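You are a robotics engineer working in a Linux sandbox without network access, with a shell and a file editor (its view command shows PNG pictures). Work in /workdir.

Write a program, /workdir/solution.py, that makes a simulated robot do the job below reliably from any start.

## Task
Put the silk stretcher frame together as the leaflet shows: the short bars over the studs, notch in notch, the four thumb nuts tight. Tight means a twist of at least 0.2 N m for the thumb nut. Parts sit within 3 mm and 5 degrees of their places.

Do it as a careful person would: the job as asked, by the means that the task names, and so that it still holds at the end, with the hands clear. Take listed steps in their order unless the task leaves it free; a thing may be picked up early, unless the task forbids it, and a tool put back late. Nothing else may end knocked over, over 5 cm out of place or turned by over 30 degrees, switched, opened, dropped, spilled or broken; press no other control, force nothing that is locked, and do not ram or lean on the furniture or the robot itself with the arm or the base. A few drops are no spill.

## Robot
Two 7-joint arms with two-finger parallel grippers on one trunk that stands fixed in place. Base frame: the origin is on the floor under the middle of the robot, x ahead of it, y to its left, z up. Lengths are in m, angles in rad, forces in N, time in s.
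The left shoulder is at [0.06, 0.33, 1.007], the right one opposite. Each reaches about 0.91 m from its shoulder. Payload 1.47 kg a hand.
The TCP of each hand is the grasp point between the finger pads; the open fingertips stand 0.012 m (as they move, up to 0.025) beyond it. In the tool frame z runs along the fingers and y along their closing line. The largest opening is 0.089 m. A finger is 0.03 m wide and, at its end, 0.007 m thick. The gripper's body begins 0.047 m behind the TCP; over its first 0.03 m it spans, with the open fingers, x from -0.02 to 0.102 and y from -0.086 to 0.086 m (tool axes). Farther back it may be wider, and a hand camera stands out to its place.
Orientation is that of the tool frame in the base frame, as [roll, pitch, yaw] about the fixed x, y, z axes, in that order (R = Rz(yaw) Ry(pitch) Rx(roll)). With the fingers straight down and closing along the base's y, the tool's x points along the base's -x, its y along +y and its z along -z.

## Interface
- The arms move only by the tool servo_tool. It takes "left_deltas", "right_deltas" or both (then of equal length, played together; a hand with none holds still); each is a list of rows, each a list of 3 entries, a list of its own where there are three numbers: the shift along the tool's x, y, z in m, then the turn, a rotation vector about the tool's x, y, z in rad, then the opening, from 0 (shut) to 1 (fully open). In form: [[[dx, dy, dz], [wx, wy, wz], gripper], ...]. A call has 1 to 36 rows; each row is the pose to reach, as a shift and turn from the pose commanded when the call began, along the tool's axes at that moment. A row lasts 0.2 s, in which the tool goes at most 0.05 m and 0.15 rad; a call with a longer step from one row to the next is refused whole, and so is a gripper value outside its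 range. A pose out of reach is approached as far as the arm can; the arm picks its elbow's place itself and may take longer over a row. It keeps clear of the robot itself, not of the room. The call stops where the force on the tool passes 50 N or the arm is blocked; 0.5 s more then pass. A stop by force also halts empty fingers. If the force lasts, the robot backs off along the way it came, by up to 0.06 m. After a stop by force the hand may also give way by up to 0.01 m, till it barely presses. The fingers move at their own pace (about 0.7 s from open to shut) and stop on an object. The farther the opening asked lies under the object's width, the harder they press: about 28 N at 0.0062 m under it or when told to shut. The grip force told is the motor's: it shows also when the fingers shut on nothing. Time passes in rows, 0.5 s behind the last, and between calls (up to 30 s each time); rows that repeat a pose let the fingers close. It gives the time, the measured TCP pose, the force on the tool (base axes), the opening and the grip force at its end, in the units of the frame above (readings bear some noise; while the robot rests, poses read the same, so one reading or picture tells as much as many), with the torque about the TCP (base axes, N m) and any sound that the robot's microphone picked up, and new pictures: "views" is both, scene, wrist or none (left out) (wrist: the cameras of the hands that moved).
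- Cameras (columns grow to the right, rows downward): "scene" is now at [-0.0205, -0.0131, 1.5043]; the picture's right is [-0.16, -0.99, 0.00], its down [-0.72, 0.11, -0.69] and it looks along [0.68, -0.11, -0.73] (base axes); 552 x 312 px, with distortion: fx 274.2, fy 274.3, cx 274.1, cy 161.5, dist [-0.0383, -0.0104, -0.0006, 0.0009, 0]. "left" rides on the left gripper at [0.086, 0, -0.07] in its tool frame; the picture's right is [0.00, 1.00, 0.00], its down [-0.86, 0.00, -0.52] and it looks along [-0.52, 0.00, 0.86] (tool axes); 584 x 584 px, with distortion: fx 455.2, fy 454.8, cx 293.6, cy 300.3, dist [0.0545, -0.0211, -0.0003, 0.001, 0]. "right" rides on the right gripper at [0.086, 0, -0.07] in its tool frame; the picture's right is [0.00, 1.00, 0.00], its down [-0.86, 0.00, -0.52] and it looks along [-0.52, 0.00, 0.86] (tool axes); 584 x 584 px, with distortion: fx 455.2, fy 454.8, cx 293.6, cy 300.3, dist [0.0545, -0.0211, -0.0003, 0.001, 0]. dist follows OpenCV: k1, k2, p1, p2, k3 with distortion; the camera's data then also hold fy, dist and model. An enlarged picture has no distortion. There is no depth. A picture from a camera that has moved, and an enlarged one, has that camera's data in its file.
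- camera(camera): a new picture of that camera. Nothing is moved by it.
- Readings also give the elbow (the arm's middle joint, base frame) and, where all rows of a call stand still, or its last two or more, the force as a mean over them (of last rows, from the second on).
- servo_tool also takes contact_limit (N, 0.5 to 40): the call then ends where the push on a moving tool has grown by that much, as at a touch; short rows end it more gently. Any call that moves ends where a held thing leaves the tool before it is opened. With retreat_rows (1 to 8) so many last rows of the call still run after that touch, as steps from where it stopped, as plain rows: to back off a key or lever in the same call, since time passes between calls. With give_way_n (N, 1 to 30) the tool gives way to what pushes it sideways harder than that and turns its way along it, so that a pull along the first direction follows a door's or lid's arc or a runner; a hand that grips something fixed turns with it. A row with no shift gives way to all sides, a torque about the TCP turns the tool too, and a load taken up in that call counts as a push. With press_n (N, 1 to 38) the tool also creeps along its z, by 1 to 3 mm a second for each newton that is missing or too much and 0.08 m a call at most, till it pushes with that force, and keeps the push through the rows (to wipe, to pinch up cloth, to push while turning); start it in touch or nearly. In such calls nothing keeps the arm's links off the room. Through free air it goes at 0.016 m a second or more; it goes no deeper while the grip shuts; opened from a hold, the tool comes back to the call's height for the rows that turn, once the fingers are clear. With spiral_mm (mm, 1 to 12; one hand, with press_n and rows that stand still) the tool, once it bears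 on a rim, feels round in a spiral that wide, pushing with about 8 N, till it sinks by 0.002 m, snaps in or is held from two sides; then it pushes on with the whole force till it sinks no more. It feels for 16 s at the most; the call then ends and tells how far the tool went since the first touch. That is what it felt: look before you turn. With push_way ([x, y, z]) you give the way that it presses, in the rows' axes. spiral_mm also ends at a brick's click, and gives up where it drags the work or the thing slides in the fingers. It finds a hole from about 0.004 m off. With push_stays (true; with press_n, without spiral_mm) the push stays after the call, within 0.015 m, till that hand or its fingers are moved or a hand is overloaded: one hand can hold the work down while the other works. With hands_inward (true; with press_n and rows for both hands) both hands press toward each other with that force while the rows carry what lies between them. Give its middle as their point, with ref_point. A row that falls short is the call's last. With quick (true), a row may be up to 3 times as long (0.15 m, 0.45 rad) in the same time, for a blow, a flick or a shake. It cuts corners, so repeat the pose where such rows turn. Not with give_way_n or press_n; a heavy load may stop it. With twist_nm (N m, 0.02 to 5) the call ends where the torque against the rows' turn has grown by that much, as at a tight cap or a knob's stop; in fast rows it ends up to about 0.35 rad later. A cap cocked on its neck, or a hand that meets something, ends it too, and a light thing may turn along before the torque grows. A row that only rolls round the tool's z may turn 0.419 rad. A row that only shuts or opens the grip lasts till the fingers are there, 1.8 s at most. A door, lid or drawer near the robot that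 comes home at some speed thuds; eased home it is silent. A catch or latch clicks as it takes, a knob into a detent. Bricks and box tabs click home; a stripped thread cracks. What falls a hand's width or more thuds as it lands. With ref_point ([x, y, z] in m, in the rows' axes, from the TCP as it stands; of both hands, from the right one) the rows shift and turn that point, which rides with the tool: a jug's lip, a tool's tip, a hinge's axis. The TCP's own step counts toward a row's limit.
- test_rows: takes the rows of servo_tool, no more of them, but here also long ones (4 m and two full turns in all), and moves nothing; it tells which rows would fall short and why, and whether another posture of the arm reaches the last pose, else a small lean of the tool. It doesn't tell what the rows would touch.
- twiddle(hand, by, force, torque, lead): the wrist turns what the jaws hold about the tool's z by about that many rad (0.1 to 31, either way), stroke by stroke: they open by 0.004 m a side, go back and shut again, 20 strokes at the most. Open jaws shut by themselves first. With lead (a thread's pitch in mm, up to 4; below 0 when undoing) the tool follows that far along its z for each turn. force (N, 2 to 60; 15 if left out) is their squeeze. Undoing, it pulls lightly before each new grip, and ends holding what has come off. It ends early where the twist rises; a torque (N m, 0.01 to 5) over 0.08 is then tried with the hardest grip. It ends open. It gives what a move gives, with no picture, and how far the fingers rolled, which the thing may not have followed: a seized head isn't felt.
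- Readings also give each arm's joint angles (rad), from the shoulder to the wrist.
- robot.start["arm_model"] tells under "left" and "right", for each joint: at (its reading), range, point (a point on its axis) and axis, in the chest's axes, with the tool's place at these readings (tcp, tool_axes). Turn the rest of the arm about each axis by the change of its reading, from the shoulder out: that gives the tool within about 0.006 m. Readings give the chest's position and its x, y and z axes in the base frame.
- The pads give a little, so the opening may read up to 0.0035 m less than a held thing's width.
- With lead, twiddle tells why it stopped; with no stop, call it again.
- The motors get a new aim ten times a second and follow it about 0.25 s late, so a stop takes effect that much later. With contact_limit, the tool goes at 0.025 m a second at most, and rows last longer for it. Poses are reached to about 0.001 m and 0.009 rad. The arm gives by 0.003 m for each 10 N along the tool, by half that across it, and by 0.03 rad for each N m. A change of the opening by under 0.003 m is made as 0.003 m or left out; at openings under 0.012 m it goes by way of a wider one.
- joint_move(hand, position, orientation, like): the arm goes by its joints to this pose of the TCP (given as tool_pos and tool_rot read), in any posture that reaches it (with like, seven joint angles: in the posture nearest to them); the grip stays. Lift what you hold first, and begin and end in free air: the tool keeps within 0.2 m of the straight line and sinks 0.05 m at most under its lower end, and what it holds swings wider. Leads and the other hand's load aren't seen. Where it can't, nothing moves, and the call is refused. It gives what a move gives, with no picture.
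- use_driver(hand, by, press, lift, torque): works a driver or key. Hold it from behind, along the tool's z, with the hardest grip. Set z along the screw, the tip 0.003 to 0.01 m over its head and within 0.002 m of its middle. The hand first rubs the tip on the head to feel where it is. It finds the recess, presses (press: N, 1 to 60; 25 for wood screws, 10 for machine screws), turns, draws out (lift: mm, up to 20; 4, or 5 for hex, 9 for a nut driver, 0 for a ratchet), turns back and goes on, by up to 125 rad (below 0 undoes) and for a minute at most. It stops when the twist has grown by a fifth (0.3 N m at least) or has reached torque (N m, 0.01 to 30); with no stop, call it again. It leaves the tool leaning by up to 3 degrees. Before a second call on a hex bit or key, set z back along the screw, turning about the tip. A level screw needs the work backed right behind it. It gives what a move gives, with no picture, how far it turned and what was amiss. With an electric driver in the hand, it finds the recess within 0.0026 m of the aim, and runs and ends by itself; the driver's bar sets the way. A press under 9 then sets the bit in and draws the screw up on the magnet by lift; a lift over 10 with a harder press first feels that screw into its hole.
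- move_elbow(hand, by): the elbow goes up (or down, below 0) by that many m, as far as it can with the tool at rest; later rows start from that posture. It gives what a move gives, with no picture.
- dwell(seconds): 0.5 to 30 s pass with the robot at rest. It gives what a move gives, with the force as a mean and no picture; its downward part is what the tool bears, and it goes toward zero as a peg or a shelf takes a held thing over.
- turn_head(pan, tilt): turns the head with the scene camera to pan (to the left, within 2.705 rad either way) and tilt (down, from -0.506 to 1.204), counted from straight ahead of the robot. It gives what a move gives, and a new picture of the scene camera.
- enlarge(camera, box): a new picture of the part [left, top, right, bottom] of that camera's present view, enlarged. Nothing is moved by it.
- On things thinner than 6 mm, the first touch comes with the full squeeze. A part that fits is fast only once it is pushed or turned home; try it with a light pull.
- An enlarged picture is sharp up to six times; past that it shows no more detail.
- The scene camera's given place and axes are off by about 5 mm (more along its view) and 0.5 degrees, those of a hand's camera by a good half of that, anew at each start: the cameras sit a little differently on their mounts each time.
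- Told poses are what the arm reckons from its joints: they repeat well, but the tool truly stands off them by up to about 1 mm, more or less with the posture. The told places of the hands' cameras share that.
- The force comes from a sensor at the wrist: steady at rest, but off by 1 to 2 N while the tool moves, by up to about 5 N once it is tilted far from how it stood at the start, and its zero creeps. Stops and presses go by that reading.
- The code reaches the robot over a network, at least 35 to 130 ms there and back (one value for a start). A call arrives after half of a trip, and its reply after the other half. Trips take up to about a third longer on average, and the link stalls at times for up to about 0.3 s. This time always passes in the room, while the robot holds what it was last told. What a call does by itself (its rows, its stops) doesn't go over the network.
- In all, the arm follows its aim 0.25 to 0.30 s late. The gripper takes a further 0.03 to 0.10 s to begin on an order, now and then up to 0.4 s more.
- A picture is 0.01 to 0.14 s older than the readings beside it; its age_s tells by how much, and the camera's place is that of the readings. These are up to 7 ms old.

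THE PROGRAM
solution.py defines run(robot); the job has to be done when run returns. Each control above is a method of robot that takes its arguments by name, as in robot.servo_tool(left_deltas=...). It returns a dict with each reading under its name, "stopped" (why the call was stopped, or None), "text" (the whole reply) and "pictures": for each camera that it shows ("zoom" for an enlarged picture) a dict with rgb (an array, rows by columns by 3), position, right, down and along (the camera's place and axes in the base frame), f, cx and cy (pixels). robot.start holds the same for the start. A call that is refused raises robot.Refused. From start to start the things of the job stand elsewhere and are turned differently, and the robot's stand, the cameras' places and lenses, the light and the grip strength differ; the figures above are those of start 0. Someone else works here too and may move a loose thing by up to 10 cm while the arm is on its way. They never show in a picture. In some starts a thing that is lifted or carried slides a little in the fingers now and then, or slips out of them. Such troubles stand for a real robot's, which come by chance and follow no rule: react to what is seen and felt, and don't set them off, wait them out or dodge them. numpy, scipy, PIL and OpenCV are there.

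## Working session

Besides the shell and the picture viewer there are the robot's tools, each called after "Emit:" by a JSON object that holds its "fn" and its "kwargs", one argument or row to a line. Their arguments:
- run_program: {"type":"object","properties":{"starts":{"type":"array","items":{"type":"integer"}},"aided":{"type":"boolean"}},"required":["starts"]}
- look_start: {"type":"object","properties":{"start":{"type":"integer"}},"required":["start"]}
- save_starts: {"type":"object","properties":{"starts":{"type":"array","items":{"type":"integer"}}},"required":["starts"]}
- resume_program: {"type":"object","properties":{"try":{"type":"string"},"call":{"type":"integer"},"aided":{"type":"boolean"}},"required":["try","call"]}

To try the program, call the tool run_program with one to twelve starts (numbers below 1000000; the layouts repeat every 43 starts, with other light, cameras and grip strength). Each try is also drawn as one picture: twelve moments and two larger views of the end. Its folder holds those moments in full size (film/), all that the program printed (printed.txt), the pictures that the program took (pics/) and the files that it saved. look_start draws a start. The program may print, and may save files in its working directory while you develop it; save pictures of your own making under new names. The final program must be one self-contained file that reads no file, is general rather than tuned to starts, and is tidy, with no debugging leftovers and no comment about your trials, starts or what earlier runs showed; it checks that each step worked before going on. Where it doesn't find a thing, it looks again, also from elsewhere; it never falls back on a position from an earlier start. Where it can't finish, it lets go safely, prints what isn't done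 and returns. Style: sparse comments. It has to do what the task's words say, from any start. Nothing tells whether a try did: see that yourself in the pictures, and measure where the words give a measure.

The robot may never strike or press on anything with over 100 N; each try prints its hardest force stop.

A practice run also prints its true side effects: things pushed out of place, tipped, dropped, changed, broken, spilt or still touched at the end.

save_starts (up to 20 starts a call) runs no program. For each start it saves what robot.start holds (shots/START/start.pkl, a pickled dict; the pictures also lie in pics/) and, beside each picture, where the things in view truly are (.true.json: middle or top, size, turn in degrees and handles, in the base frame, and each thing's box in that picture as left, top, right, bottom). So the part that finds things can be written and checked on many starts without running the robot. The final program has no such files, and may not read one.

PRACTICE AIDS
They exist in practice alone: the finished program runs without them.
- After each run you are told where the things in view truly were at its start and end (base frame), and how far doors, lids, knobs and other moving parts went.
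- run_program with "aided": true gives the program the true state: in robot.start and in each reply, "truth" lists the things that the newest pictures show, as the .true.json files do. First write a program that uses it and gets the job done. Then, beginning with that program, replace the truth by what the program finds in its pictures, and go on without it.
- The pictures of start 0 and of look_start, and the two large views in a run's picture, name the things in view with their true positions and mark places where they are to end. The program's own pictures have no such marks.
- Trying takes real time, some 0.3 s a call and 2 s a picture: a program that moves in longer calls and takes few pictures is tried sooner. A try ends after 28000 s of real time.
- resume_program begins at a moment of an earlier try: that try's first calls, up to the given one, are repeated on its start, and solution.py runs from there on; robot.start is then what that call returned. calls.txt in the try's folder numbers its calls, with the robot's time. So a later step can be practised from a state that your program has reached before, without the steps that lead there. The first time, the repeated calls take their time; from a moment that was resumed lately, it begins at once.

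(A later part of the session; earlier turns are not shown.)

```bash
cd /workdir && sed -n 222,305p src/b_vision.py; echo ------; cat src/c_arm.py
```

```text
class Edges:
    """The visible edge points of a part in one view, and where the picture shows them."""

    def __init__(self, part, view, others=()):
        self.part, self.view = part, view
        axes = part.axes()
        eye = (view.camera()[0] - part.pos) @ axes
        rows = np.vstack(list(nut_outline(eye, part.tilt) if part.kind == "nut" else bar_outline(part.kind, eye)))
        rows = rows[view.sees(part.pos + rows[:, :3] @ axes.T, others)]
        self.local, self.layers, self.group = rows[:, :3], rows[:, 9:11].astype(int), rows[:, 11].astype(int)
        points = part.pos + self.local @ axes.T
        self.pixels = view.project(points)
        darker, tangent = (view.project(points + 1e-4 * rows[:, k:k + 3] @ axes.T) - self.pixels for k in (3, 6))
        normal = tangent[:, ::-1] * [1, -1] / (np.linalg.norm(tangent, axis=1, keepdims=True) + 1e-12)
        self.scale = np.abs((darker * normal).sum(1)) / 1e-4 + 1e-6
        self.normal = normal * np.sign((darker * normal).sum(1))[:, None]
        self.found = np.zeros(len(rows), bool)
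        self.sigma = np.hypot(0.35, 0.00012 * self.scale)

    def predicted(self):
        return self.view.project(self.part.pos + self.local @ self.part.axes().T)

    def drop(self, pixels, reach):
        """How much darker it gets across the edge at `pixels` (..., point, 2), over `reach` pixels each way."""
        gap = self.normal * reach[:, None]
        fall = sample(self.view.layers, pixels - gap) - sample(self.view.layers, pixels + gap)
        index = np.arange(len(self.local))
        fall = np.maximum(fall[..., index, self.layers[:, 0]], fall[..., index, self.layers[:, 1]])
        return fall * (sample(self.view.clear, pixels) > 0.99)

    def snap(self, span):
        """Moves each point to the strongest edge within `span` metres."""
        if not len(self.local):
            return self
        steps = np.linspace(-1, 1, 25)
        reach = np.maximum(span * self.scale, 2.0)
        offsets = steps[:, None] * reach
        fall = self.drop(self.pixels + offsets[..., None] * self.normal, np.clip(0.0004 * self.scale, 1.0, 2.0))
        best = np.argmax(fall * (1 - 0.3 * steps[:, None] ** 2), axis=0)
        index = np.arange(len(best))
        peak = fall[best, index]
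        weight = np.maximum(fall - 0.6 * peak, 0) * (np.abs(offsets - offsets[best, index]) < 2.5)
        self.pixels = self.pixels + self.normal * ((weight * offsets).sum(0) / (weight.sum(0) + 1e-9))[:, None]
        self.found = (peak > 7) & (best > 0) & (best < len(steps) - 1)
        return self

    def misfit(self):
        return ((self.predicted() - self.pixels) * self.normal).sum(1) / self.sigma

    def support(self, *groups):
        """Share of the visible points (of these groups) that the picture bears out; None if too few are in view."""
        chosen = np.isin(self.group, groups) if groups else np.ones(len(self.group), bool)
        if chosen.sum() < 8:
            return None
        return float((self.found & (np.abs(self.misfit()) < 3.0))[chosen].mean())


def adjust(matches, knobs, rounds=4):
    """Robust least squares. A knob is ([(array, index), ...], spread of its prior)."""
    def shift(slots, amount):
        for array, index in slots:
            array[index] += amount

    def residuals():
        return np.concatenate([m.misfit()[m.found] for m in matches])

    prior = np.array([spread for _, spread in knobs]) ** -2.0
    moved = np.zeros(len(knobs))
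    for _ in range(rounds):
        base = residuals()
        if len(base) < 6:
            return
        columns = []
        for slots, _ in knobs:
            shift(slots, 1e-5)
            columns.append((residuals() - base) / 1e-5)
            shift(slots, -1e-5)
        slope = np.array(columns)
        weight = 1 / (1 + (base / max(1.5, 1.5 * np.median(np.abs(base)))) ** 2)
        step = -np.linalg.solve((slope * weight) @ slope.T + np.diag(prior), (slope * weight) @ base + prior * moved)
        moved += step
        for (slots, _), amount in zip(knobs, step):
            shift(slots, amount)

------


class Arm:
    """One arm, with the part that it holds. A pose is (position, yaw, lean)."""

    def __init__(self, robot, name):
        self.robot, self.name = robot, name
        self.side = 1.0 if name == "left" else -1.0
        self.mount = np.r_[np.zeros(6), BENCH_HEIGHT]
        first_joint = robot.start["arm_model"][name]["point"][0]
        self.shoulder = np.array(robot.start["chest position"]) + first_joint - BENCH_HEIGHT * UP
        self.opening = FULL_OPENING
        self.load = self.load_offset = self.load_yaw = self.load_pitch = self.fit_error = None
        self.biases = []
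        self.read(robot.start)
        self.aim = self.told, self.axes

    pos = property(lambda self: self.told - self.mount[6] * UP)

    def read(self, reply):
        def get(key):
            return np.array(reply[f"{self.name}_{key}"], float)

        self.reply = reply
        self.joints, self.torque, self.width = get("joint angles"), get("torque"), float(get("width"))
        self.axes = Rotation.from_euler("xyz", get("tool_rot")).as_matrix()
        # The position readings are brought into line with the camera's told place.
        picture = (reply.get("pictures") or {}).get(self.name)
        if picture:
            self.biases.append(picture["position"] - self.axes @ CAMERA_AT - get("tool_pos"))
        self.told = get("tool_pos") + (self.biases[-1] if picture else np.mean(self.biases, axis=0))
        self.lean = np.arctan2(self.axes[2, 0], -self.axes[2, 2])
        yaw = np.arctan2(-self.axes[0, 1], self.axes[1, 1])
        self.yaw = self.unwound(self.pos, yaw, self.side * self.joints[6])
        if self.load:
            self.load.put(self.pos + self.axes @ self.load_offset, self.yaw + self.load_yaw, self.lean + self.load_pitch)

    def bearing(self, pos):
        return np.arctan2(pos[1] - self.shoulder[1], pos[0] - self.shoulder[0])

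    def yaw_for(self, pos, wrist):
        return self.bearing(pos) + np.pi + wrist

    def wrist_angle(self, pos, yaw):
        return wrap(yaw - self.yaw_for(pos, 0.0))

    def unwound(self, pos, yaw, wrist=0.0):
        """The same yaw, counted so that going straight to it never crosses the last joint's stop."""
        return self.yaw_for(pos, wrist + wrap(self.wrist_angle(pos, yaw) - wrist))

    def spare_reach(self, pos, yaw=0.0, lean=0.0):
        along = tool_axes(yaw, lean)[:, 2] if lean else -UP
        span = pos - WRIST_BACK * along - self.shoulder
        axial = span @ along
        stretch = np.hypot(np.sqrt(span @ span - axial ** 2) - WRIST_ASIDE, axial)
        return min(ARM_LENGTH - stretch, self.side * pos[1] + 0.26)

    def reaches(self, point):
        return self.spare_reach(np.array([*point[:2], TRAVEL])) > 0.012

    def look(self):
        pictures = self.robot.camera(camera=self.name)["pictures"]
        self.read({**self.reply, "pictures": pictures})
        picture = pictures[self.name]
        note("pic", keep(picture, self))  # DEV
        return View(picture, self.mount)

    def row(self, shift=(0.0, 0.0, 0.0), spin=(0.0, 0.0, 0.0)):
        return [np.asarray(shift).tolist(), np.asarray(spin).tolist(), min(self.opening / FULL_OPENING, 1.0)]

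    def servo(self, rows, trust=0.0, **options):
        """Plays rows; gives whether they were stopped. Rows count from the commanded pose, so that is tracked."""
        reply = self.robot.servo_tool(**{f"{self.name}_deltas": rows}, views="none", **options)
        self.read(reply)
        pos, axes = self.aim[0] + self.aim[1] @ rows[-1][0], self.aim[1] @ turn(rows[-1][1])
        lag, twist = self.told - pos, Rotation.from_matrix(axes.T @ self.axes).as_rotvec()
        if reply["stopped"] or np.linalg.norm(lag) > 0.005:
            trust = 1.0
        self.aim = pos + trust * lag, axes @ turn(trust * twist)
        if self.load and self.width < 0.012:
            kind, self.load = self.load.kind, None
            raise Setback(f"the {NAME[kind]} slipped out of the fingers")
        return bool(reply["stopped"])

    def follow(self, poses, step, **options):
        """Goes through the poses along straight lines; gives whether it was stopped."""
        last = np.r_[self.aim[0] - self.mount[6] * UP, self.yaw, self.lean]
        path = []
        for pose in poses:
            gap = np.r_[tuple(pose)] - last
            count = int(np.ceil(max(np.linalg.norm(gap[:3]) / step, np.linalg.norm(gap[3:]) / 0.125, 1e-6)))
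            path += [last + gap * k / count for k in range(1, count + 1)]
            last = path[-1]
        path.append(last)
        while path:
            count = 1
            while count < min(len(path), 36) and abs(path[count][3] - self.yaw) < 2.8:
                count += 1
            pos, axes = self.aim
            rows = [self.row((q[:3] + self.mount[6] * UP - pos) @ axes, Rotation.from_matrix(axes.T @ tool_axes(*q[3:])).as_rotvec())
                    for q in path[:count]]
            path = path[count:]
            if self.servo(rows, 0.0 if options or path else 0.3, **options):
                return True
        return False

    def go(self, *poses, step=0.04):
        if self.follow(poses, step) or np.linalg.norm(self.pos - poses[-1][0]) > 0.008:
            note("stop", self.reply["stopped"], self.pos, poses[-1], self.joints, [l for l in self.reply["text"].splitlines() if not l.startswith(("left_", "right_", "time", "chest", "head"))])  # DEV
            raise Setback(f"the {self.name} arm was held up on its way")

    def is_twisted(self):
        """Whether the shoulder joints have wound up against each other, as they do over many moves."""
        return abs(self.joints[2]) > 0.9

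    def untwist(self, pos, yaw):
        """Goes by the joints to a pose in free air, with the elbow upright; gives whether there was a way."""
        posture = [-self.side * self.bearing(pos), 0.0, 0.0, 1.6, 0.0, 1.6, self.side * self.wrist_angle(pos, yaw)]
        try:
            self.read(self.robot.joint_move(hand=self.name, position=(pos + self.mount[6] * UP).tolist(), like=posture,
                                            orientation=Rotation.from_matrix(tool_axes(yaw)).as_euler("xyz").tolist()))
        except self.robot.Refused:
            note("untwist refused", self.name, self.pos, pos, self.joints)  # DEV
            return False
        note("untwisted", self.name, self.pos, self.joints)  # DEV
        self.aim = self.told, self.axes
        return True

    def rise_to(self, height):
        if self.pos[2] < height:
            self.go((np.array([*self.pos[:2], height]), self.yaw, self.lean), step=0.015)

    def lower(self, pose, beyond=0.0, force=4.0, step=0.002):
        """Feels its way down to the pose, or a little beyond; gives how far above the pose it ended."""
        pos, yaw, lean = pose
        self.follow([(pos - beyond * UP, yaw, lean)], step, contact_limit=force)
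        return self.pos[2] - pos[2]

    def set_opening(self, opening):
        self.opening = opening
        self.servo([self.row()])

    def hold(self, part):
        """Notes where the part lies in the hand; from now on it rides along."""
        self.load = part.square_to(self.yaw)
        self.load_offset = (part.middle - self.pos) @ self.axes
        self.load_yaw, self.load_pitch = part.yaw - self.yaw, part.pitch - self.lean

    def pose_for(self, target, yaw, height=0.0):
        """The pose near `yaw` that brings the held part to the target, or so much higher."""
        if target.kind != "nut":
            yaw += wrap(target.yaw - self.load_yaw - yaw, np.pi)
        lean = wrap(target.pitch - self.load_pitch)
        pos = target.middle + height * UP - tool_axes(yaw, lean) @ self.load_offset
        return pos, self.unwound(pos, yaw), lean

    def release(self, gap=0.005):
        self.load = None
        self.set_opening(min(self.width + 2 * gap, FULL_OPENING))
```

```bash
cd /workdir && cat src/d_plan.py
```

```text
Stance = namedtuple("Stance", "cost yaw space")
Plan = namedtuple("Plan", "cost part target arm shift lean pick place")
NO_PLAN = Plan(np.inf, *[None] * 7)
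NO_WAY = 50.0
GRIP_SHIFTS = {"long": (0, 0.02, -0.02, 0.04, -0.04), "short": (0, 0.025, -0.025), "nut": (0, 0.006, -0.006)}


def shortfall(value, wanted):
    return max(0.0, 1.0 - value / wanted) ** 2


def foot_point(part, yaw, shift):
    """The level of the part's foot, so far from its middle toward `yaw`."""
    if part.kind == "nut":
        return np.array([*part.middle[:2], part.heights()[0]]) + shift * heading(yaw)
    return part.point(shift * np.cos(part.yaw - yaw), 0.0, 0.009) - 0.009 * UP


def grip_point(part, yaw, shift=0.0, lean=0.0):
    """Where the TCP is when the fingertips hold the part's sides just above its foot."""
    spare = 0.003 if part.kind != "nut" else 0.005 if part.tilt < 0.2 else 0.0015
    tips = spare + 0.014 * abs(np.sin(lean))
    return foot_point(part, yaw, shift) + 0.009 * UP - tool_axes(yaw, lean)[:, 2] * (TIP_LENGTH - (0.009 - tips) / np.cos(lean))


def clearance(points, parts):
    return min((part.distance(points).min() for part in parts), default=1.0)


def obstacles(part, others, level):
    """Those of the others that rise above the level, with a nut standing in for each stud that is not the part's own."""
    studs = [Part("nut", stud + (STUD_TOP - HEIGHT["nut"]) * UP) for bar in others if bar.kind == "long" for stud in bar.joints()
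             if apart(stud, part.pos) > 0.006]
    return [other for other in others + studs if other.heights()[1] > level + 0.004]


class Site:
    """Where the frame is built, with its long bars across the robot's front."""

    def __init__(self, x, y):
        self.centre = np.array([x, y, 0.0])
        self.lanes = [Part("long", [x + way * HOLE_AT, y, 0.0], np.pi / 2) for way in (1, -1)]
        self.ends = [Part("short", [x, y + way * STUD_AT, 0.0]) for way in (1, -1)]
        self.studs = np.vstack([lane.joints() for lane in self.lanes])
        self.viewpoint = np.array([x - 0.05, y, 0.2]), np.pi, 0.25

    def distance(self, points):
        over = np.abs(np.asarray(points)[..., :2] - self.centre[:2]) - [HALF_LENGTH["short"], HALF_LENGTH["long"]]
        return np.linalg.norm(np.maximum(over, 0), axis=-1)

    def has_in_lane(self, bar):
        return any(lane.distance(bar.joints()).max() < -0.004 and apart(lane.pos, bar.pos) < 0.012 for lane in self.lanes)

    def blocked_by(self, part):
        return part.kind != "long" and self.distance(part.rim()).min() < 0.02

    def targets(self, kind):
        return {"long": [lane.pos for lane in self.lanes], "short": [end.pos for end in self.ends], "nut": self.studs}[kind]


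class Planner:
    """Chooses where to build, and how to take and put each part."""

    def __init__(self, arms, board):
        self.arms, self.board = arms, board

    def choose_site(self, parts):
        xs = self.board.front + np.arange(0.11, 0.161, 0.01)
        sites = [Site(x, y) for x in xs for y in np.arange(-0.3, 0.301, 0.01)]
        site = min(sites, key=lambda site: self.site_cost(site, parts))
        if self.site_cost(site, parts) >= NO_WAY:
            raise Setback("there is no place on the bench that both arms reach")
        return site

    def site_cost(self, site, parts):
        reach = min(arm.spare_reach(stud + 0.1 * UP) for arm in self.arms for stud in site.studs
                    if arm.side * (stud[1] - site.centre[1]) > 0)
        if reach < 0.01 or min(arm.spare_reach(*site.viewpoint) for arm in self.arms) < 0.005:
            return NO_WAY
        margin = self.board.margin(np.vstack([bar.rim() for bar in site.lanes + site.ends]))
        swing = self.board.room(np.vstack([stud + ring(0.112, 16) + 0.1 * UP for stud in site.studs]))
        if margin < 0.004 or swing < 0.0:
            return NO_WAY
        cost = 3 * shortfall(reach, 0.05) + 2 * shortfall(margin, 0.03) + 3 * shortfall(swing, 0.02)
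        cost += sum(site.blocked_by(part) for part in parts)
        for kind in COUNT:
            relays = [[not any(arm.reaches(part.pos) and arm.reaches(target) for arm in self.arms) for target in site.targets(kind)]
                      for part in parts if part.kind == kind]
            cost += (1.0 if kind == "nut" else 3.0) * np.array(relays)[linear_sum_assignment(relays)].sum()
        return cost + abs(site.centre[1])

    def stance(self, arm, part, shift, lean, others, yaws=None):
        """The best way to have the fingers round a part that lies so."""
        best = Stance(np.inf, 0.0, 0.0)
        in_the_way = obstacles(part, others, min(foot_point(part, part.yaw, way * shift)[2] for way in (1, -1)))
        if yaws is None:
            any_way = part.kind == "nut" and np.sin(part.tilt) < 0.2
            yaws = np.arange(24) * np.pi / 12 if any_way else (part.yaw, part.yaw + np.pi)
        for yaw in yaws:
            pos = grip_point(part, yaw, shift, lean)
            reach = arm.spare_reach(np.array([*pos[:2], max(TRAVEL, pos[2] + 0.045)]), yaw, lean)
            wrist = WRIST_RANGE - abs(arm.wrist_angle(pos, yaw))
            if reach < 0.002 or wrist < 0:
                continue
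            room = self.board.room(pos + HAND @ tool_axes(yaw, lean).T)
            space = clearance(foot_point(part, yaw, shift) + FINGERS @ rot_z(yaw).T, in_the_way)
            cost = (2 * shortfall(reach, 0.04) + shortfall(wrist, 0.9) + 3 * shortfall(room, 0.02) + 4 * shortfall(space, 0.014)
                    + 0.05 * abs(arm.wrist_angle(pos, yaw)) + NO_WAY * (space < 0.001))
            best = min(best, Stance(cost, yaw, space))
        return best

    def picks(self, part, parts, leans=(0.0,), shifts=None, yaws=None):
        """Plans, still without a target, for all ways to take the part; the best first."""
        plans = []
        for arm, shift, lean in itertools.product(self.arms, shifts or GRIP_SHIFTS[part.kind], leans):
            pick = self.stance(arm, part, shift, lean, without(parts, part), yaws)
            cost = pick.cost + (500 if part.kind == "nut" else 25) * abs(shift) + 5 * abs(lean)
            cost += 0.3 * (not arm.reaches(part.pos) or arm.side * part.pos[1] < 0)
            plans.append(Plan(cost, part, None, arm, shift, lean, pick, None))
        return sorted((plan for plan in plans if np.isfinite(plan.cost)), key=lambda plan: plan.cost)

    def ease(self, part, parts):
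        return min((plan.cost for plan in self.picks(part, parts)), default=NO_WAY / 2)

    def complete(self, picks, target, parts):
        """The best of the picks for bringing the part to this target."""
        best = NO_PLAN
        for plan in picks:
            if plan.cost < best.cost:
                place = self.stance(plan.arm, target, plan.shift, plan.lean, without(parts, plan.part))
                if plan.cost + place.cost < best.cost:
                    best = plan._replace(cost=plan.cost + place.cost, target=target, place=place)
        return best

    def delivery(self, movers, targets, parts):
        """The best direct move of one of the movers to one of the targets, if there is a fair one."""
        plans = []
        for part in movers:
            picks = self.picks(part, parts)
            rivals = [other for other in without(parts, part) if other.kind == part.kind]
            plans += [self.complete(picks, target, parts) for target in targets if clearance(target.rim(), rivals) > 0.008]
        return min((plan for plan in plans if plan.cost < 16), key=lambda plan: plan.cost + self.flexibility(plan), default=None)

    def flexibility(self, plan):
        """What both arms reach is left for later."""
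        return sum(all(arm.reaches(thing.pos) for arm in self.arms) for thing in (plan.part, plan.target))

    def spots(self, part, parts, site):
        """Free places for the part, the nearest first."""
        others = without(parts, part)
        xs, ys = self.board.front + np.arange(0.035, 0.25, 0.015), np.arange(-0.54, 0.5, 0.015)
        for x, y in sorted(itertools.product(xs, ys), key=lambda point: apart(point, part.pos)):
            for yaw in (0.0,) if part.kind == "nut" else (np.pi / 2, 0.0):
                spot = Part(part.kind, [x, y, 0.0], yaw)
                rim = spot.rim()
                if clearance(rim, others + [site] * bool(site)) > 0.028 and self.board.margin(rim) > 0.02:
                    yield spot

    def spot_cost(self, part, spot):
        return 2 * apart(spot.pos, part.pos) + 3 * shortfall(self.board.margin(spot.rim()), 0.07)

    def detour(self, part, goals, parts, site):
        """The best move of the part to a free spot from which some arm can bring it to one of the goals."""
        picks = self.picks(part, parts, (0.0, 0.25, 0.45))
        carriers = [arm for arm in self.arms if any(arm.reaches(goal) for goal in goals)]
        plans, fallback = [], []
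        for spot in self.spots(part, parts, site):
            if not any(plan.arm.reaches(spot.pos) for plan in picks):
                continue
            found = plans if any(arm.reaches(spot.pos) for arm in carriers) and apart(spot.pos, part.pos) > 0.01 else fallback
            if len(found) < 25:
                plan = self.complete(picks, spot, parts)
                onward = 0.5 * (not all(arm.reaches(spot.pos) for arm in carriers)) + 6 * (found is fallback)
                found.append(plan._replace(cost=plan.cost + onward + self.spot_cost(part, spot)))
            if len(plans) >= 25 and min(plan.cost for plan in plans) < picks[0].cost + 6:
                break
        return min(plans + fallback, key=lambda plan: plan.cost, default=NO_PLAN)

    def tipping(self, nut, parts, site):
        """The best move that tips a nut toward upright, by a quarter turn at most, and lays it on a free spot."""
        others = without(parts, nut)
        needed = nut.tilt - (np.pi / 2 if nut.tilt > 1.9 else 0.0)
        start = np.clip(GREATEST_LEAN - needed, -0.2 if nut.tilt > 1.9 else -0.35, 0.0)
        forward = None if np.sin(nut.tilt) < 0.2 else [nut.yaw]
        options = [(plan, min(start + needed, GREATEST_LEAN)) for plan in self.picks(nut, parts, (start,), (-0.004,), forward)]
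        options += [(plan._replace(cost=plan.cost + 30), 0.0) for plan in self.picks(nut, parts)[:2]]
        best = NO_PLAN
        for spot, (plan, lean), yaw in itertools.product(self.spots(nut, parts, site), options, (np.pi / 2, -np.pi / 2)):
            cost = plan.cost + self.spot_cost(nut, spot) + 10 * shortfall(self.board.margin(spot.rim()), 0.1)
            hand = Part("short", spot.pos + 0.12 * heading(yaw), yaw)
            if cost < best.cost and (lean < 0.6 or clearance(hand.rim(), others) > 0.055):
                pitch = nut.copy().square_to(plan.pick.yaw).pitch + lean - plan.lean
                target = Part("nut", spot.pos, yaw, pitch).rest_at(spot.pos)
                place = self.stance(plan.arm, target, plan.shift, lean, others, [yaw])
                if cost + place.cost < best.cost:
                    best = plan._replace(cost=cost + place.cost, target=target, place=place)
        return best

    def way_out(self, part, parts):
        """The direction in which a part slides best into the open."""
        others = obstacles(part, without(parts, part), part.heights()[0])

        def gain(way):
            rims = [part.rim() + step * way[:2] for step in (0.005, 0.015, 0.03)]
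            return sum(min(clearance(rim, others), self.board.margin(rim)) for rim in rims)

        return max(ring(1, 24), key=gain)
```

```bash
cd /workdir && sed -n 1,330p src/e_job.py
```

```text
def rolls(start, end, opening):
    """Rows that set the grip and then roll the hand about its own axis, following the thread."""
    angles = np.linspace(start, end, int(np.ceil(abs(end - start) / 0.4)) + 1)
    return [[[0.0, 0.0, angle * THREAD_LEAD], [0.0, 0.0, angle], opening / FULL_OPENING] for angle in angles.tolist()]


def is_askew(part):
    return part.kind == "nut" and part.tilt > 0.1


def unknowns(part):
    """What a fit has to find about the part, beside its place on the bench."""
    return (Z, PITCH) if part.kind in BARS and part.is_perched() else ()


def misplacement(bar, target):
    """How far a long bar's studs are from the target's; a shift along the bar counts less."""
    gaps = [(nearest(bar.joints(), stud) - stud) @ target.axes() for stud in target.joints()]
    return np.abs(np.array(gaps) * [0.35, 1.0, 0.0]).max()


class Job:
    def __init__(self, robot):
        self.robot = robot
        self.arms = [Arm(robot, "left"), Arm(robot, "right")]
        self.board = self.planner = self.site = self.handled = None
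        self.parts, self.tight = [], []

    # What is known

    def of(self, kind):
        return [part for part in self.parts if part.kind == kind]

    def studs(self):
        return np.array([stud for bar in self.of("long") for stud in bar.joints()]).reshape(-1, 3)

    def is_mounted(self, part):
        """Whether a short bar or a nut sits on the studs."""
        if part.kind == "nut":
            holes, is_down = [part.pos], part.tilt < 0.1 and part.pos[2] < THREAD_START + 0.003
        else:
            holes, is_down = part.joints(), part.kind == "short" and not part.is_perched()
        return is_down and all((apart(self.studs(), hole) < 0.005).any() for hole in holes)

    def mounted(self, kind):
        return [part for part in self.of(kind) if self.is_mounted(part)]

    def loose(self, kind):
        return without(self.of(kind), *self.mounted(kind))

    def frame(self):
        return self.of("long") + self.mounted("short") + self.mounted("nut")

    def seat_near(self, point):
        """The place of the short bar at this end of the long bars."""
        one, other = (nearest(bar.joints(), point) for bar in self.of("long"))
        return Part("short", (one + other) / 2, np.arctan2(*(one - other)[1::-1]))

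    def partner_of(self, bar):
        """The place of the other long bar."""
        places = np.array([bar.point(0.0, way * 2 * HOLE_AT) for way in (1, -1)])
        return Part("long", nearest(places, self.site.centre), bar.yaw)

    def left_to_do(self):
        nuts = self.mounted("nut")
        counts = {"short bars to seat": 2 - len(self.mounted("short")), "thumb nuts to put on": 4 - len(nuts),
                  "thumb nuts to tighten": 4 - sum(nut in self.tight for nut in nuts)}
        return ", ".join(f"{what}: {count}" for what, count in counts.items() if count)

    # Moving about

    def route(self, arm, pos, yaw, lean=0.0):
        """Moves the hand over the parts, drawn back from the leaflet while it turns or goes far."""
        def drawn_back(point):
            return np.minimum(point, [self.board.front + 0.15, np.inf, np.inf])

        pos = np.asarray(pos, float)
        yaw = arm.unwound(pos, yaw)
        arm.rise_to(TRAVEL)
        if arm.is_twisted() and not arm.load:
            note("twisted", arm.name, arm.pos, arm.joints)  # DEV
            start, end, side = (np.array([self.board.front + 0.04, y, 0.22]) for y in (arm.pos[1], pos[1], arm.side * 0.3))
            arm.go((drawn_back(arm.pos), arm.yaw, arm.lean), (start, arm.yaw, 0.0))
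            arm.untwist(end, yaw) or arm.untwist(side, arm.yaw_for(side, 0.0))
        poses = [(pos, yaw, lean)]
        if abs(yaw - arm.yaw) > 0.3 or apart(pos, arm.pos) > 0.06:
            poses = [(drawn_back(arm.pos), arm.yaw, arm.lean), (drawn_back(pos), yaw, lean)] + poses
        arm.go(*poses, step=0.03 if arm.load else 0.045)

    def park(self, arm):
        pos = np.array([0.3, arm.side * 0.52, 0.2])
        if apart(arm.pos, pos) > 0.02:
            self.route(arm, pos, arm.yaw_for(pos, np.clip(arm.wrist_angle(arm.pos, arm.yaw), -1.5, 1.5)))

    def travel(self, arm, pos, yaw, lean=0.0):
        """Like route, with the other hand out of the way unless it holds the frame."""
        for other in without(self.arms, arm):
            if other.opening:
                self.park(other)
        self.route(arm, pos, yaw, lean)

    # Looking

    def find_bench(self):
        """Maps the bench roughly from the first pictures, or else from a new one."""
        def mapped(reply):
            return Board([View(picture, self.arms[0].mount) for picture in reply["pictures"].values()])

        try:
            self.board = mapped(self.robot.start)
        except Setback:
            self.board = mapped(self.robot.turn_head(pan=0.0, tilt=0.9))

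    def tour(self, stations):
        views = []
        for arm in sorted(self.arms, key=lambda arm: arm.side * arm.pos[1]):
            arm.opening = FULL_OPENING
            for ahead, outward, height, wrist in stations:
                pos = np.array([self.board.front + ahead, arm.side * outward, height])
                if arm.spare_reach(pos) > 0.005:
                    self.travel(arm, pos, arm.yaw_for(pos, arm.side * wrist))
                    views.append(arm.look())
        return views

    def survey(self):
        """Finds all parts, from more places if need be. Those that lie where they were known keep their identity."""
        views, found = [], []
        for stations in STATIONS:
            views += self.tour(stations)
            if not self.planner:
                self.get_bearings(views)
            for part in without(self.parts, *found):
                if still_there(part, views, without(self.parts, part)):
                    admit(found, part)
            add_bars(found, views, self.board)
            for hint in nut_hints(views, self.board, found)[:5] if lacks(found, "nut") else ():
                nut = lacks(found, "nut") and self.examine(hint, found)
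                if nut:
                    admit(found, nut)
                    add_bars(found, views, self.board)
            # What is missing may lie under a bar that has fallen across it.
            explained = not lacks(found, *COUNT) or any(part.kind in BARS and part.is_perched() for part in found)
            note("survey", len(views), len(found), *[f"{part.kind[0]}{np.round(part.state * 1e3).astype(int).tolist()}" for part in found])  # DEV
            dev_truth(self)  # DEV
            if explained:
                break
        for part in self.parts:
            admit(found, part)
        self.parts = found
        if not explained:
            raise Setback("not all parts are to be seen")

    def examine(self, hint, others):
        """Looks closely at a place where a nut may lie."""
        arm = max(self.arms, key=lambda arm: arm.spare_reach(hint))
        arm.opening = FULL_OPENING
        views = []
        for aside in (0.035, -0.035):
            pos = np.array([min(hint[0] - 0.02, self.board.front + 0.24), hint[1] + aside, 0.11])
            pos -= 1.5 * max(0.0, 0.015 - arm.spare_reach(pos)) * heading(arm.bearing(pos))
            self.travel(arm, pos, arm.yaw_for(pos, np.copysign(2.5, arm.wrist_angle(arm.pos, arm.yaw))))
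            views.append(arm.look())
        return make_out_nut(hint, views, others)

    def get_bearings(self, views):
        """Maps the bench, and calibrates the cameras on the parts."""
        self.board = Board(views)
        self.parts = flat_parts(views, self.board)
        if not self.parts:
            raise Setback("no part is to be seen")
        for arm in sorted(self.arms, key=lambda arm: arm.side * arm.pos[1]):
            self.calibrate(arm)
        self.board = Board(views)
        self.planner = Planner(self.arms, self.board)

    def calibrate(self, arm):
        """Finds how the camera sits on the hand by turning it over the parts."""
        marks = np.vstack([part.pos if part.kind == "nut" else part.joints() for part in self.parts])
        spots = [np.array([self.board.front + 0.13, y, 0.12]) for y in np.arange(-0.4, 0.41, 0.02)]
        spot = max((spot for spot in spots if arm.spare_reach(spot) > 0.03 and arm.side * spot[1] > -0.15),
                   key=lambda spot: np.exp(-(apart(marks, spot) / 0.14) ** 2).sum())
        way = np.copysign(1.0, arm.wrist_angle(arm.pos, arm.yaw))
        views = []
        for wrist, lean in ((2.2, 0.0), (0.8, 0.0), (0.0, 0.5), (-0.8, 0.0), (-2.2, 0.0)):
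            self.travel(arm, spot, arm.yaw_for(spot, way * wrist), lean)
            views.append(arm.look())
        before = arm.mount.copy()
        matches = [edges for edges in calibrate(self.parts, views) if (edges.support() or 0) > 0.75]
        note("calibrated", arm.name, arm.mount * 1e3, len(matches))  # DEV
        if sum(any(edges.view is view for edges in matches) for view in views) < 4:
            arm.mount[:] = before
            raise Setback(f"the {arm.name} camera could not be calibrated")

    def expect(self, part, view, reach=0.007, free=()):
        """The part as the view shows it, where it should be."""
        edges = locate(part, view, reach, without(self.parts, part), free)
        note("expect", part.kind, (edges.part.state - part.state) * 1e3, shares(edges))  # DEV
        if not borne_out(edges):
            raise Setback(f"a {NAME[part.kind]} is not where it should be")
        return edges.part

    def measure_joint(self, bar, point, view):
        """Measures a bar of the frame at its joint near `point`, and takes the rest of the frame along."""
        joint = nearest(self.expect(bar, view).joints(), point)
        shift = joint - nearest(bar.joints(), point)
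        for part in self.frame():
            part.state[:3] += shift
        return joint

    def measure_load(self, arm, view):
        """Follows any slide of the held part since it was taken."""
        part = arm.load
        seen = self.expect(part, view, 0.006, (Z, PITCH))
        seen.state[:3] -= arm.axes @ arm.fit_error[:3]
        seen.state[PITCH] -= arm.fit_error[3]
        shift, swing = seen.middle - part.middle, abs(seen.pitch - part.pitch)
        if part.kind == "nut":
            # A nut is too small to tell its distance, so its slide is taken to go straight down.
            ray, ahead = seen.middle - view.camera()[0], heading(arm.yaw)
            seen.put(seen.middle - ray * (shift @ ahead) / (ray @ ahead), part.yaw, seen.pitch if swing > 0.06 else part.pitch)
        elif abs(shift[2]) < 0.001 and swing < 0.012:
            seen = self.expect(part, view, 0.005)
        if abs(seen.pos[2] - part.pos[2]) > 0.001 or abs(seen.pitch - part.pitch) > 0.01:  # DEV
            note("SLID", (seen.state - part.state) * 1e3)  # DEV
        part.state[:] = seen.state
        arm.hold(part)

    def inspect(self, arm, bars):
        """Measures these bars from above the site."""
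        arm.opening = FULL_OPENING
        self.travel(arm, *self.site.viewpoint)
        view = arm.look()
        for bar in bars:
            bar.state[:] = self.expect(bar, view).state
        return view

    # Taking and putting

    def close_on(self, arm, part, stance, shift=0.0, lean=0.0):
        yaw = stance.yaw
        arm.opening = LOOK_OPENING
        self.travel(arm, [*grip_point(part, yaw, shift, lean)[:2], max(TRAVEL, part.heights()[1] + 0.045)], yaw, lean)
        part.state[:] = self.expect(part, arm.look(), free=unknowns(part)).state
        if part.kind != "nut":
            yaw += wrap(part.yaw - yaw, np.pi)
        pos = grip_point(part, yaw, shift, lean)
        yaw = arm.unwound(pos, yaw)
        arm.opening = 2 * (HALF_WIDTH + np.clip(stance.space - 0.003, 0.0025, 0.007))
        arm.go((pos + 0.03 * UP, yaw, lean), step=0.012)
        if arm.lower((pos, yaw, lean), step=0.004) > 0.003:
            raise Setback(f"the fingers met something beside a {NAME[part.kind]}")
        arm.set_opening(0.0)
        note("closed", arm.name, part.kind, f"w {arm.width * 1e3:.1f}", arm.reply[arm.name + "_grip_force"], (arm.pos - pos) * 1e3, arm.joints)  # DEV
        if not 0.022 < arm.width < 0.031:
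            raise Setback(f"the fingers did not close on the {NAME[part.kind]}")

    def take(self, plan):
        note("take", plan.arm.name, plan.part.kind, plan.part.pos * 1e3, "->", plan.target.pos * 1e3, f"cost {plan.cost:.1f} shift {plan.shift} lean {plan.lean} space {plan.pick.space:.3f}")  # DEV
        arm, part = plan.arm, plan.part
        self.handled = part
        self.close_on(arm, part, plan.pick, plan.shift, plan.lean)
        arm.hold(part)
        if not is_askew(part):
            view = arm.look()
            part.state[:] = self.expect(part, view, 0.004, unknowns(part)).state
            arm.hold(part)
            # The part is not lifted yet, so any further height or tilt that a free fit finds is the fit's own error.
            error = locate(part, view, 0.0, (), (Z, PITCH)).part.state - part.state
            arm.fit_error = np.r_[error[:3] @ arm.axes, error[PITCH]]

    def carry(self, arm, target, yaw, aside=0.0):
        """Brings the held part over the target, or so far aside, and gives the picture from there."""
        pos, yaw, lean = arm.pose_for(target, yaw)
        arm.rise_to(max(TRAVEL, arm.pos[2] + 0.047))
        self.travel(arm, [*(pos + aside * heading(yaw))[:2], max(TRAVEL, arm.pos[2] - 0.002)], yaw, lean)
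        view = arm.look()
        self.measure_load(arm, view)
        return view

    def put_down(self, arm, target):
        arm.go(arm.pose_for(target, arm.yaw, 0.032), step=0.012)
        gap = arm.lower(arm.pose_for(target, arm.yaw), 0.002, step=0.003)
        note("put", f"{gap * 1e3:.1f}")  # DEV
        if gap > 0.005:
            raise Setback(f"something is in the way of the {NAME[target.kind]}")

    def let_go(self, arm, gap=0.005):
        part = arm.load
        arm.release(gap)
        if part:
            part.state[[Z, PITCH]] = 0.0
        arm.rise_to(TRAVEL)

    def set_aside(self, part, goals=None, depth=0):
        """Moves a part to a free spot, from where it can reach the goals; a nut that lies askew is tipped on the way."""
        site = self.site if self.loose("short") and part.kind != "long" else None
        if is_askew(part):
            plan = self.planner.tipping(part, self.parts, site)
        else:
            plan = self.planner.detour(part, goals or self.site.targets(part.kind), self.parts, site)
        if plan.cost >= NO_WAY:
            self.make_room(part, depth)
        elif is_askew(part):
            self.tip(plan)
        else:
            self.take(plan)
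            self.carry(plan.arm, plan.target, plan.place.yaw)
            self.put_down(plan.arm, plan.target)
            self.let_go(plan.arm)

    def tip(self, plan):
        arm, nut = plan.arm, plan.part
        self.take(plan)
        pos, yaw, _ = arm.pose_for(plan.target, plan.place.yaw)
        self.travel(arm, [*pos[:2], TRAVEL], yaw)
        self.put_down(arm, plan.target)
        self.let_go(arm)
        seen = self.examine(plan.target.middle, without(self.parts, nut))
        if not seen:
            raise Setback("a thumb nut has rolled away")
        nut.state[:] = seen.state

    def make_room(self, part, depth):
        """Moves the neighbour that keeps the fingers from a part, or else drags the part itself."""
        neighbour = min(without(self.parts, part), key=lambda other: other.distance(part.rim()).min())
        is_fixed = self.mounted("short") and neighbour in self.frame()
        if depth > 1 or is_fixed or part.is_perched() or neighbour.distance(part.rim()).min() > 0.02:
            self.drag(part)
```

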